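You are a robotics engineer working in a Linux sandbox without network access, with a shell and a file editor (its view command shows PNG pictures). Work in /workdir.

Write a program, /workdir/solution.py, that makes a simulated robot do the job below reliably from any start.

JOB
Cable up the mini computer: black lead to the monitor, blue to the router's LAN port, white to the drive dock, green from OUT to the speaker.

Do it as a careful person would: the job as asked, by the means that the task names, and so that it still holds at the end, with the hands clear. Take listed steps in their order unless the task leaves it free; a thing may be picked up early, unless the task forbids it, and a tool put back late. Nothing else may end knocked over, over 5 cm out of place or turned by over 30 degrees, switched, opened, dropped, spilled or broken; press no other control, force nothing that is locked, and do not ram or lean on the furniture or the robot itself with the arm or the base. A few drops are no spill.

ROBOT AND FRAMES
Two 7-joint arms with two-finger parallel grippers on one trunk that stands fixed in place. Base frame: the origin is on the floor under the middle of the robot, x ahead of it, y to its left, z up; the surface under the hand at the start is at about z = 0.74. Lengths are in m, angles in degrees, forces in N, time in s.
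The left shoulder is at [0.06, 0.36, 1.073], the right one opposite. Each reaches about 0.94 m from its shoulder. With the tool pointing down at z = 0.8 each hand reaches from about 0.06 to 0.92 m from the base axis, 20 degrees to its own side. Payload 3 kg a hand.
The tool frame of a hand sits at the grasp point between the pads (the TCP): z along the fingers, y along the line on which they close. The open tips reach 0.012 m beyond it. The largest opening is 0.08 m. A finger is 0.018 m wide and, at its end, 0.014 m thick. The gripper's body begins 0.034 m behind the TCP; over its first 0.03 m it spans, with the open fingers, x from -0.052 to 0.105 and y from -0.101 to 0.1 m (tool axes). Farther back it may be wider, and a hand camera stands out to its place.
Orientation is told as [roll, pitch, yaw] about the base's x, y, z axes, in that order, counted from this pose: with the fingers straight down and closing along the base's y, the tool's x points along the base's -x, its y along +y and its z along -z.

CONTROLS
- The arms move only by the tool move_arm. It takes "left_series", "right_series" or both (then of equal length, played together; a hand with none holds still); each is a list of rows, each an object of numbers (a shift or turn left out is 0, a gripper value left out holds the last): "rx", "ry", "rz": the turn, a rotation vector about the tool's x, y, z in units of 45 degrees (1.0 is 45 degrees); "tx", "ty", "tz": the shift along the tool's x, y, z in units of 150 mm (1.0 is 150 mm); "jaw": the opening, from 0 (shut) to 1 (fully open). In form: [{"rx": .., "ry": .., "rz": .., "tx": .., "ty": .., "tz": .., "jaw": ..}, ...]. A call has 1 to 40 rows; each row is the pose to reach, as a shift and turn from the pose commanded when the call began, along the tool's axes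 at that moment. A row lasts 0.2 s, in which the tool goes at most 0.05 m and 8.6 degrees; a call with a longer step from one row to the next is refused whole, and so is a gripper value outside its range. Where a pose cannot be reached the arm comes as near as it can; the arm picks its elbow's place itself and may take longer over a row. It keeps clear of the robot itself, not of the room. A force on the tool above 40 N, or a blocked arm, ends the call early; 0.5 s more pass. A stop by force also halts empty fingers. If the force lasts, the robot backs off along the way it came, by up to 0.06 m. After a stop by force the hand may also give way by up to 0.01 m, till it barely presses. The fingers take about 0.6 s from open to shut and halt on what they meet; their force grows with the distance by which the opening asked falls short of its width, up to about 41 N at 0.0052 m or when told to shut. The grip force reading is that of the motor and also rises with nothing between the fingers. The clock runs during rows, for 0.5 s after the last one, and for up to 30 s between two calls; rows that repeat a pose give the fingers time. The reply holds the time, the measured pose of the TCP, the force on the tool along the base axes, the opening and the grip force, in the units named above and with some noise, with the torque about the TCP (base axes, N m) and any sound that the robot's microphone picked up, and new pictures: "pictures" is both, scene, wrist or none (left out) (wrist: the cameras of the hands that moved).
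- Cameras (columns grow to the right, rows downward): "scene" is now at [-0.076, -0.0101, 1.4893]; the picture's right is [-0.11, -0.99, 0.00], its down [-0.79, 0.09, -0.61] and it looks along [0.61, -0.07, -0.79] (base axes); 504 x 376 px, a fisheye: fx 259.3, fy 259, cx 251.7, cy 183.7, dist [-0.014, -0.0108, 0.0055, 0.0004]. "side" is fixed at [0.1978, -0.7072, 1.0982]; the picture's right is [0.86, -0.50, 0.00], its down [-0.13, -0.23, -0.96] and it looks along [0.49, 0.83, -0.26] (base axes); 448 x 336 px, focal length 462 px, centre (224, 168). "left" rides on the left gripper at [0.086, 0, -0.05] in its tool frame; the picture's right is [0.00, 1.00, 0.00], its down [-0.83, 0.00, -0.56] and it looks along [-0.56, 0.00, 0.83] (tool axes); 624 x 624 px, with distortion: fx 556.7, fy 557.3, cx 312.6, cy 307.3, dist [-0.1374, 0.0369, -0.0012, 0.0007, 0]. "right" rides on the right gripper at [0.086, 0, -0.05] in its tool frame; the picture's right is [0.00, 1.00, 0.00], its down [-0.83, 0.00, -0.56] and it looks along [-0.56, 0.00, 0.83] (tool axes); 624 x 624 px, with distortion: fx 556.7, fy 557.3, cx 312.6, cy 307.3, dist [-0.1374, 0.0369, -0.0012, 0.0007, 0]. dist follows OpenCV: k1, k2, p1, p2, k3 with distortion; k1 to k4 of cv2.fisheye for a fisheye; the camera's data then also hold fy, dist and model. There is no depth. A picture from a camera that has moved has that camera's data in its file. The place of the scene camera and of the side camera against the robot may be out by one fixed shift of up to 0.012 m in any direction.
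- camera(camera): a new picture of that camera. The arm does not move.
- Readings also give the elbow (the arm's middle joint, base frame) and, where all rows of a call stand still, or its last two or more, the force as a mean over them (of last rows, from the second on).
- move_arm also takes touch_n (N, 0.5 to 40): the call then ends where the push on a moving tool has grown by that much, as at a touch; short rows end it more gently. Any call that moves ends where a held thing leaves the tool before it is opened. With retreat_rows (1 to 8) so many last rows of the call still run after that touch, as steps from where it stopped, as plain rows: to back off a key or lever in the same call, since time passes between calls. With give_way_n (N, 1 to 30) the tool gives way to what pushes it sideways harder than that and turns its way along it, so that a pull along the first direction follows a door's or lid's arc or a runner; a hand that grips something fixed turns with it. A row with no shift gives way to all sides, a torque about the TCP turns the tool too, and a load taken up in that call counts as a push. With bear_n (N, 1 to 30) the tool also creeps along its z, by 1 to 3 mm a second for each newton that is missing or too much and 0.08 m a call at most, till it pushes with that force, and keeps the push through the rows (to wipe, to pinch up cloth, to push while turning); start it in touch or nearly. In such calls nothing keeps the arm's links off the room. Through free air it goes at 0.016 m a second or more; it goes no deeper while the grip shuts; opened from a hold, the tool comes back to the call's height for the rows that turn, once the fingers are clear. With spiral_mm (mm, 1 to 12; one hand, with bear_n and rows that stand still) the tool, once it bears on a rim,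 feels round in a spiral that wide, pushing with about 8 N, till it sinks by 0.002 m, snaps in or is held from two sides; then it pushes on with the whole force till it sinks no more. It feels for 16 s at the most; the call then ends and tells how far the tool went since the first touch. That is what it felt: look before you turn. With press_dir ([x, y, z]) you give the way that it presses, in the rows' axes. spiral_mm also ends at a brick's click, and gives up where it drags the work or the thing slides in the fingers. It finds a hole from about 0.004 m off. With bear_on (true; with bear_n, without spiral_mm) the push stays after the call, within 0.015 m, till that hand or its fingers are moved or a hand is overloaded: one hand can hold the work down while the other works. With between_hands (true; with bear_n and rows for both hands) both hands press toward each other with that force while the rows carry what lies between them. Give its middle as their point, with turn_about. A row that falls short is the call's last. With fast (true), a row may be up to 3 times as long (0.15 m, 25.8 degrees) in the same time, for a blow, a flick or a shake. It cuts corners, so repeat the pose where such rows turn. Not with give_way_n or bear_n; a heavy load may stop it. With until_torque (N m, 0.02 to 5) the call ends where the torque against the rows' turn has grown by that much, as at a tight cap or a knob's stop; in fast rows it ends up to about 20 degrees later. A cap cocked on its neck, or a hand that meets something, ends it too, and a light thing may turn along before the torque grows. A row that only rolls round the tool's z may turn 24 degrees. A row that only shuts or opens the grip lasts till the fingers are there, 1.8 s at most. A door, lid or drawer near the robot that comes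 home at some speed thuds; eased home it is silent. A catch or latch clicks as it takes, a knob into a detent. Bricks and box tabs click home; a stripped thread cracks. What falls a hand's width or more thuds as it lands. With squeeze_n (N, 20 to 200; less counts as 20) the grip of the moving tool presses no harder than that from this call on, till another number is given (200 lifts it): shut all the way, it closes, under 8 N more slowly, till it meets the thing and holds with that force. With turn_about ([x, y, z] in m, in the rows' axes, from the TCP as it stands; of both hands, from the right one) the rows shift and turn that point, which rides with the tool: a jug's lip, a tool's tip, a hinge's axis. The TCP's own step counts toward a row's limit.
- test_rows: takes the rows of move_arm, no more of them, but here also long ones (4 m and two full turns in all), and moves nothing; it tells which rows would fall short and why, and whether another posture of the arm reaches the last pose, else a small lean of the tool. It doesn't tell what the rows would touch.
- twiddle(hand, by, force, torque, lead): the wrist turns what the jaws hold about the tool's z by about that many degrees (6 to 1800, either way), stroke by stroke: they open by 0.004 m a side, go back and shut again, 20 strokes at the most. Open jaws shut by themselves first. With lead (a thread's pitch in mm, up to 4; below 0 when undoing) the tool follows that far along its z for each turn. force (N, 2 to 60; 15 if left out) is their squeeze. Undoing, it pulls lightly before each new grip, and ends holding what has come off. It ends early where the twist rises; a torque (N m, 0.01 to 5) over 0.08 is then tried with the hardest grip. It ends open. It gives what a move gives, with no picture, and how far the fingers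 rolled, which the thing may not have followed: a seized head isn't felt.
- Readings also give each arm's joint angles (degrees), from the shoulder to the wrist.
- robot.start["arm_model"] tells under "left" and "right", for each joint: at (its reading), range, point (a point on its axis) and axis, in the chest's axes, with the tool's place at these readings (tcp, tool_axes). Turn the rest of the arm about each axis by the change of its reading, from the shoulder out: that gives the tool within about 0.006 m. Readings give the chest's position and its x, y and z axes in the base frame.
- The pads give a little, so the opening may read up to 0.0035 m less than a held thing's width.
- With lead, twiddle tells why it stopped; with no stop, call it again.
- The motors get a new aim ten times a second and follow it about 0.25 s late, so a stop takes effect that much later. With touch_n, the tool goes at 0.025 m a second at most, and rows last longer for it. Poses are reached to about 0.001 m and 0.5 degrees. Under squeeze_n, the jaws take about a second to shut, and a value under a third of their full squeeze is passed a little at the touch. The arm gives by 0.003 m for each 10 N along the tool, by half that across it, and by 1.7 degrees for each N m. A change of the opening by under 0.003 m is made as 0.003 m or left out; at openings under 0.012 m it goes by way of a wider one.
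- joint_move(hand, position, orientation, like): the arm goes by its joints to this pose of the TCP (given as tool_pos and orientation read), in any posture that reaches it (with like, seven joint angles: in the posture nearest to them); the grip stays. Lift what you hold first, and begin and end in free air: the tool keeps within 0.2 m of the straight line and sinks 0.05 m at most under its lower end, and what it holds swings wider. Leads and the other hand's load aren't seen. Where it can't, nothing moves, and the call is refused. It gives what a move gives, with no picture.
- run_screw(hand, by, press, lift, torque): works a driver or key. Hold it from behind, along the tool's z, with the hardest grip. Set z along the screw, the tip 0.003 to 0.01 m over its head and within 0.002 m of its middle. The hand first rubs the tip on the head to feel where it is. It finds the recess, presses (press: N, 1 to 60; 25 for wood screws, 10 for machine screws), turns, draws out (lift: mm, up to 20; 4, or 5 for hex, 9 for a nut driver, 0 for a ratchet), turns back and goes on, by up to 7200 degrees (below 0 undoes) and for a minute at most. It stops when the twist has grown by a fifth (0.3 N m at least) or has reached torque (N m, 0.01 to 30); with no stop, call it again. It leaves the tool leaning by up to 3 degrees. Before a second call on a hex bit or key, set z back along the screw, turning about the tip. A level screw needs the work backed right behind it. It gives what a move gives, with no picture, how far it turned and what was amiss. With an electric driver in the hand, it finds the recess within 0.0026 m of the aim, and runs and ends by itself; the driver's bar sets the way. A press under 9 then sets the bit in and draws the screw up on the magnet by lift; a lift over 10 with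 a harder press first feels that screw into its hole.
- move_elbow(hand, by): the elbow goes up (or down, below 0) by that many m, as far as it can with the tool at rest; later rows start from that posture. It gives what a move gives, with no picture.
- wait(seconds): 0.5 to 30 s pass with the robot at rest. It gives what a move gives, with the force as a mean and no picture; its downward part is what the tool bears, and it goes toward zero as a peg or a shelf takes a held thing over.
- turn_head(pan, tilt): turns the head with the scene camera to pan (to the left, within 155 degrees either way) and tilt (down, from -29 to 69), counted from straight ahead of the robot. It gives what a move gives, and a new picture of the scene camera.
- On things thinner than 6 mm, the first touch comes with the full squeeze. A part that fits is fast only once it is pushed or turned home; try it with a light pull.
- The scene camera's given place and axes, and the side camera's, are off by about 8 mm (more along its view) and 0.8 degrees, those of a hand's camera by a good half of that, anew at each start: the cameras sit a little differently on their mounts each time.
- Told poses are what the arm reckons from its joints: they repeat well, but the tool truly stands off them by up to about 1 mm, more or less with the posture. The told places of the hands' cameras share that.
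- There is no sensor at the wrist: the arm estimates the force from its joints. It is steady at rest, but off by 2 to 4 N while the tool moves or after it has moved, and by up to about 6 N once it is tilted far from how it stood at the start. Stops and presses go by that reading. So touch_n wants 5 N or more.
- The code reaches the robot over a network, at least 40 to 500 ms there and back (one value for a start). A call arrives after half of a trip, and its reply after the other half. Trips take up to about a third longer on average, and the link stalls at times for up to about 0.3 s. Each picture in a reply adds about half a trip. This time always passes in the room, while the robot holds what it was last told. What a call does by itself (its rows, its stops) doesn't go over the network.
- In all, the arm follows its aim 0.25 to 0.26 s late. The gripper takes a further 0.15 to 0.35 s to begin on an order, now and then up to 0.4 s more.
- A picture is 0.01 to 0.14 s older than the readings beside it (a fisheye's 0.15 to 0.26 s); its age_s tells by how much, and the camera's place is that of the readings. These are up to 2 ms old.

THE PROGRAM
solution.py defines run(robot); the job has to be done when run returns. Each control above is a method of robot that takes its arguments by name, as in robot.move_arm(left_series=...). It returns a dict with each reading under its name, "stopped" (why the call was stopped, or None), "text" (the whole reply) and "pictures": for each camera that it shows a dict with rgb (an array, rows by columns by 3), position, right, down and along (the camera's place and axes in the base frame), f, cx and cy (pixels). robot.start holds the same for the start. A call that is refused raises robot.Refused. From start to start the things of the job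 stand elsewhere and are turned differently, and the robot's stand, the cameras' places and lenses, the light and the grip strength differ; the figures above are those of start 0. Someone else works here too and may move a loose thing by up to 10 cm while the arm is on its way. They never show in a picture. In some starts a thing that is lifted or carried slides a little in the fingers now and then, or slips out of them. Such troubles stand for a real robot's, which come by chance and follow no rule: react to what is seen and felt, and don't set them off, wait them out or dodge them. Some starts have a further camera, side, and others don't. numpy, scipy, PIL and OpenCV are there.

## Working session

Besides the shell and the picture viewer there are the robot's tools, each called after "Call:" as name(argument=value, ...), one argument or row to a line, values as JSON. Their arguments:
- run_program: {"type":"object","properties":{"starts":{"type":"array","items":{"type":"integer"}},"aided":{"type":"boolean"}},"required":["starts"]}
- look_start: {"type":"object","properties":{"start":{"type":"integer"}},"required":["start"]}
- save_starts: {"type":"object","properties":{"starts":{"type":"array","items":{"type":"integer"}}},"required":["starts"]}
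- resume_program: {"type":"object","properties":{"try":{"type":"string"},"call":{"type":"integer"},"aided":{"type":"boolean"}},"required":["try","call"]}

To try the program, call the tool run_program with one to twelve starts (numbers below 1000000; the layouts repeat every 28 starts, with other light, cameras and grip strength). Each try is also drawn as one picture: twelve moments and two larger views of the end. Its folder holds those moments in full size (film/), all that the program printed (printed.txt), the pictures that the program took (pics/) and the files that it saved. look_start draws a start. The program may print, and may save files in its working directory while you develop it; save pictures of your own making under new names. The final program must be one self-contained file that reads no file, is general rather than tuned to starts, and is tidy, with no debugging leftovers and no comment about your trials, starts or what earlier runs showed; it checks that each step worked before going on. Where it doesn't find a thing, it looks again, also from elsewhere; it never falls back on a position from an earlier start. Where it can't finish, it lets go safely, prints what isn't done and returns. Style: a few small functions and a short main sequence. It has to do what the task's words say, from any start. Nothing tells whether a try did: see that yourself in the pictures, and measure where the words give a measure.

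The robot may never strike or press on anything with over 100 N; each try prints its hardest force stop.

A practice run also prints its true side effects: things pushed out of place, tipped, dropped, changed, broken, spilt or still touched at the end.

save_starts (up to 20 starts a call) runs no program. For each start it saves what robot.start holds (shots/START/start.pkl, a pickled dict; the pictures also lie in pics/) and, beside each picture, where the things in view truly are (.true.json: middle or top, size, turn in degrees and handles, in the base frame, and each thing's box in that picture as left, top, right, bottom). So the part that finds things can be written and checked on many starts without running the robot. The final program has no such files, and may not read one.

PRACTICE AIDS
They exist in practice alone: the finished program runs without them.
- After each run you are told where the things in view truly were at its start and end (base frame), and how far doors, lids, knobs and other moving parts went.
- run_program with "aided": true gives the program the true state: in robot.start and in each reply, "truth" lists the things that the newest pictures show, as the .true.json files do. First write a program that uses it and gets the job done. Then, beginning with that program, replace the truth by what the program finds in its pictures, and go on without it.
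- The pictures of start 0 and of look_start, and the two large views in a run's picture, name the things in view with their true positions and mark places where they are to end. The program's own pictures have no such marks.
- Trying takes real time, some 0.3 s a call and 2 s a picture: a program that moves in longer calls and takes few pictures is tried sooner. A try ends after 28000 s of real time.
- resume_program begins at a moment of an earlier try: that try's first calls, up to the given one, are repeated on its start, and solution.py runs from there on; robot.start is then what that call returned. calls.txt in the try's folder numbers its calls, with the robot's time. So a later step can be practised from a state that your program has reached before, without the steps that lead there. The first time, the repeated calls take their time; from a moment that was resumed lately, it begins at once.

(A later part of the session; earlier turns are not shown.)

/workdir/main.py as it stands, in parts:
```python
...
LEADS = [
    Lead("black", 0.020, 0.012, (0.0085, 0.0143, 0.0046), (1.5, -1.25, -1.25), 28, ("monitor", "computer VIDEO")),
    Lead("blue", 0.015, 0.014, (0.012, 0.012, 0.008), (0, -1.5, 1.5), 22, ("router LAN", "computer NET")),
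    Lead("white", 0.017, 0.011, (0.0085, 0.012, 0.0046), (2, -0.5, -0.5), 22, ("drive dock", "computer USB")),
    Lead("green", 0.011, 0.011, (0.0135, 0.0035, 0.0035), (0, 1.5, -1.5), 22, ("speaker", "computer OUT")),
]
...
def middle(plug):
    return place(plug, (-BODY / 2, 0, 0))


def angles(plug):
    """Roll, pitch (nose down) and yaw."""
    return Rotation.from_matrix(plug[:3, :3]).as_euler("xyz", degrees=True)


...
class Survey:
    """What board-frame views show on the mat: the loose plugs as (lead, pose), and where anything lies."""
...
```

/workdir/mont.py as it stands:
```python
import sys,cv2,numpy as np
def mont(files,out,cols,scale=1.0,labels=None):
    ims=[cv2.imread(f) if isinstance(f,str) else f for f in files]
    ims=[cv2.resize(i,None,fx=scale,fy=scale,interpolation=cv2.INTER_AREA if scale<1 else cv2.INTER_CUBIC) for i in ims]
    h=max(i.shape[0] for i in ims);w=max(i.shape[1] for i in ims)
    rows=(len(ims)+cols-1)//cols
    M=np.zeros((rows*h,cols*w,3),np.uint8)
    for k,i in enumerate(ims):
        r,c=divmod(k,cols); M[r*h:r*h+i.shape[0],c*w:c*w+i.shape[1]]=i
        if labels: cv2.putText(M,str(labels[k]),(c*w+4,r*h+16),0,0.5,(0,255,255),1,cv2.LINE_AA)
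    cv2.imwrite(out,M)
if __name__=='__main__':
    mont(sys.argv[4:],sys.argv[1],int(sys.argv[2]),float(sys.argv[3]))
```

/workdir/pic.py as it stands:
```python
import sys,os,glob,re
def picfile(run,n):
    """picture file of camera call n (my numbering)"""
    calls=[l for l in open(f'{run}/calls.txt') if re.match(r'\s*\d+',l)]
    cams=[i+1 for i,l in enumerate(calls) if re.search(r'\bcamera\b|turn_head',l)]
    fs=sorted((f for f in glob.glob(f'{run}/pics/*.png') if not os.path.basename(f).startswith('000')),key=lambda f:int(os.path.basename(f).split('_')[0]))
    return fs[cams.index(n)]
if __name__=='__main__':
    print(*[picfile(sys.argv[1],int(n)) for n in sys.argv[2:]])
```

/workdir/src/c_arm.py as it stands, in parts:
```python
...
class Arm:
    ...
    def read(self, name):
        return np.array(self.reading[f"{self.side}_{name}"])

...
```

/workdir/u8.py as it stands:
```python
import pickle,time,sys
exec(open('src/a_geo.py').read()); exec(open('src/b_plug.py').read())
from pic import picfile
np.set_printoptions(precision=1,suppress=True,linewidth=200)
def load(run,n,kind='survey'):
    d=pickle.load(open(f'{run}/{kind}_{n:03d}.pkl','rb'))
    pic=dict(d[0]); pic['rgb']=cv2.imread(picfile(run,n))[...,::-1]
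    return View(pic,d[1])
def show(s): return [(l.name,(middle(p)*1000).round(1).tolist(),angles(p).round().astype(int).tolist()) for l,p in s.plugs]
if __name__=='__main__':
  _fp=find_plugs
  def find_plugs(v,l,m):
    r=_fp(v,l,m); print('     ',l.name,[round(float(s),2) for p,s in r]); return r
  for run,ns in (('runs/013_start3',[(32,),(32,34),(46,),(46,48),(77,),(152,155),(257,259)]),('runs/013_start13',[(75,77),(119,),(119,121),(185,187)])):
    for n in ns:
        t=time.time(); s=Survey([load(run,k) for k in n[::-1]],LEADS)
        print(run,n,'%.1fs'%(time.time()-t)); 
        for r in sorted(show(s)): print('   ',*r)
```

View /workdir/v/a.png

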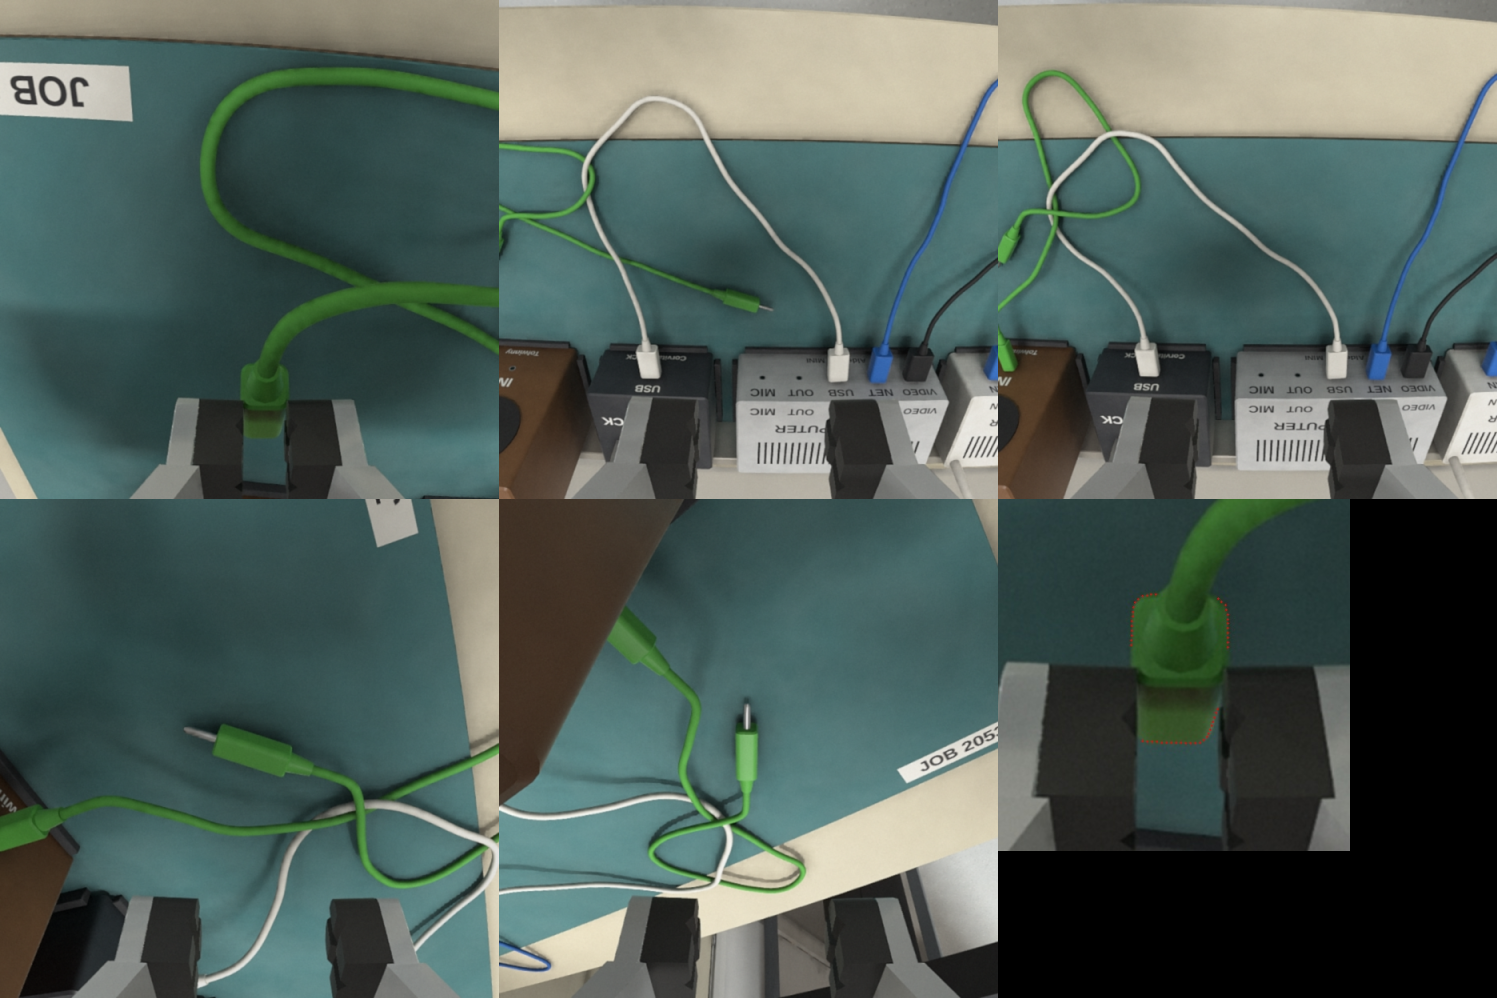

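```bash
cd /workdir && cat > u14.py <<'E'
import sys
exec(open('u8.py').read().split("if __name__")[0])
from mont import mont
run=sys.argv[1]; lead=LEADS[int(sys.argv[2])]; ims=[]
_fl=find_lie
def find_lie(views,lead,seed):
    r=_fl(views,lead,seed); print('   seed',(seed*1000).round(),'->',(middle(r[0])*1000).round(1),angles(r[0]).round(),round(float(r[1]),2)); return r
for n in sys.argv[3:]:
    vs=[load(run,int(k)) for k in n.split(',')]; print(n)
    s=Survey(vs,[lead]); print(show(s))
    im=vs[0].picture['rgb'][...,::-1].copy(); ims.append(im)
    m=im//2; m[s.masks[0]['any']]=(255,0,0); m[s.masks[0][lead.name]]=(0,0,255); ims.append(m)
mont(ims,'v/a.png',4,0.7)
E
python3 u14.py runs/014_start1 2 150 174 203 152
```

```text
150
   seed [-272. -108.    5.] -> [-273.9 -106.5    5.5] [   0.   -0. -125.] 0.04
   seed [-273.  -96.    5.] -> [-276.1  -94.5    5.5] [  0.  -0. -65.] 0.03
   seed [-274.  -84.    5.] -> [-270.9  -82.4    5.5] [ 0.  0. 45.] 0.04
   seed [-274.  -72.    5.] -> [-269.5  -73.5    5.5] [ -0.   0. -91.] 0.03
   seed [-275.  -60.    5.] -> [-273.3  -57.3    5.5] [ -0.   0. 118.] 0.04
   seed [-276.  -48.    5.] -> [-275.1  -51.4    5.5] [  0.   0. -69.] 0.04
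   seed [-277.  -36.    5.] -> [-276.9  -34.7    5.5] [  0.  -0. -78.] 0.04
   seed [-278.  -24.    5.] -> [-274.   -23.8    5.5] [ -0.  -0. 137.] 0.04
[]
174
   seed [-290.   51.    5.] -> [-286.2   58.5    5.5] [  0.  -0. -86.] 0.16
   seed [-134.  -85.    5.] -> [-134.7  -84.7    5.6] [-0.  0. 90.] 1.0
   seed [-176.  -89.    5.] -> [-176.7  -84.7    5.6] [-0. -0. 90.] 1.0
   seed [-246. -249.    5.] -> [-248.7 -241.1    5.5] [-0. -0. 96.] 0.14
   seed [-278.   51.    5.] -> [-264.8   38.8    8.5] [-90.   0. -83.] 0.27
   seed [-290.   64.    5.] -> [-286.5   62.1    5.5] [  0.   0. -86.] 0.18
[('white', [-134.7, -84.7, 5.6], [0, 0, 90]), ('white', [-176.7, -84.7, 5.6], [0, 0, 90])]
203
   seed [-272. -109.    5.] -> [-270.3 -107.5    5.5] [ -0.   0. -69.] 0.05
   seed [-272.  -97.    5.] -> [-266.   -98.6    5.5] [ -0.  -0. -35.] 0.04
   seed [-273.  -85.    5.] -> [-272.9  -84.4    5.5] [ -0.  -0. 109.] 0.04
   seed [-274.  -73.    5.] -> [-271.9  -77.9    5.5] [ -0.   0. -63.] 0.04
   seed [-274.  -61.    5.] -> [-272.4  -58.9    5.5] [  0.  -0. -79.] 0.04
   seed [-275.  -49.    5.] -> [-276.   -48.     5.5] [  0.   0. -96.] 0.04
   seed [-276.  -36.    5.] -> [-270.5  -39.1    5.5] [  -0.    0. -116.] 0.05
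   seed [-277.  -24.    5.] -> [-277.1  -23.6    5.5] [  0.   0. -95.] 0.04
[]
152
   seed [ -86. -481.    5.] -> [ -84.3 -478.5    5.5] [-0.  0. 96.] 0.13
   seed [ -98. -480.    5.] -> [ -99.6 -486.3    5.5] [-0.  0. 91.] 0.13
   seed [-110. -480.    5.] -> [-101.3 -471.2    8.5] [90. -0. 96.] 0.12
   seed [-134.  -91.    5.] -> [-134.8  -85.2    5.5] [-0.  0. 90.] 0.51
   seed [-122. -478.    5.] -> [-128.  -459.3    5.5] [   0.    0. -173.] 0.29
   seed [-187. -343.    5.] -> [-188.2 -351.1    8.4] [90. -0. 88.] 0.56
   seed [-225. -454.    5.] -> [-227.6 -450.8    5.5] [-0. -0. 97.] 0.07
   seed [-187. -400.    5.] -> [-188.3 -387.5    8.4] [-90.  -0. -90.] 0.61
[('white', [-188.3, -387.5, 8.4], [-90, 0, -90]), ('white', [-188.2, -351.1, 8.4], [90, 0, 88])]
```

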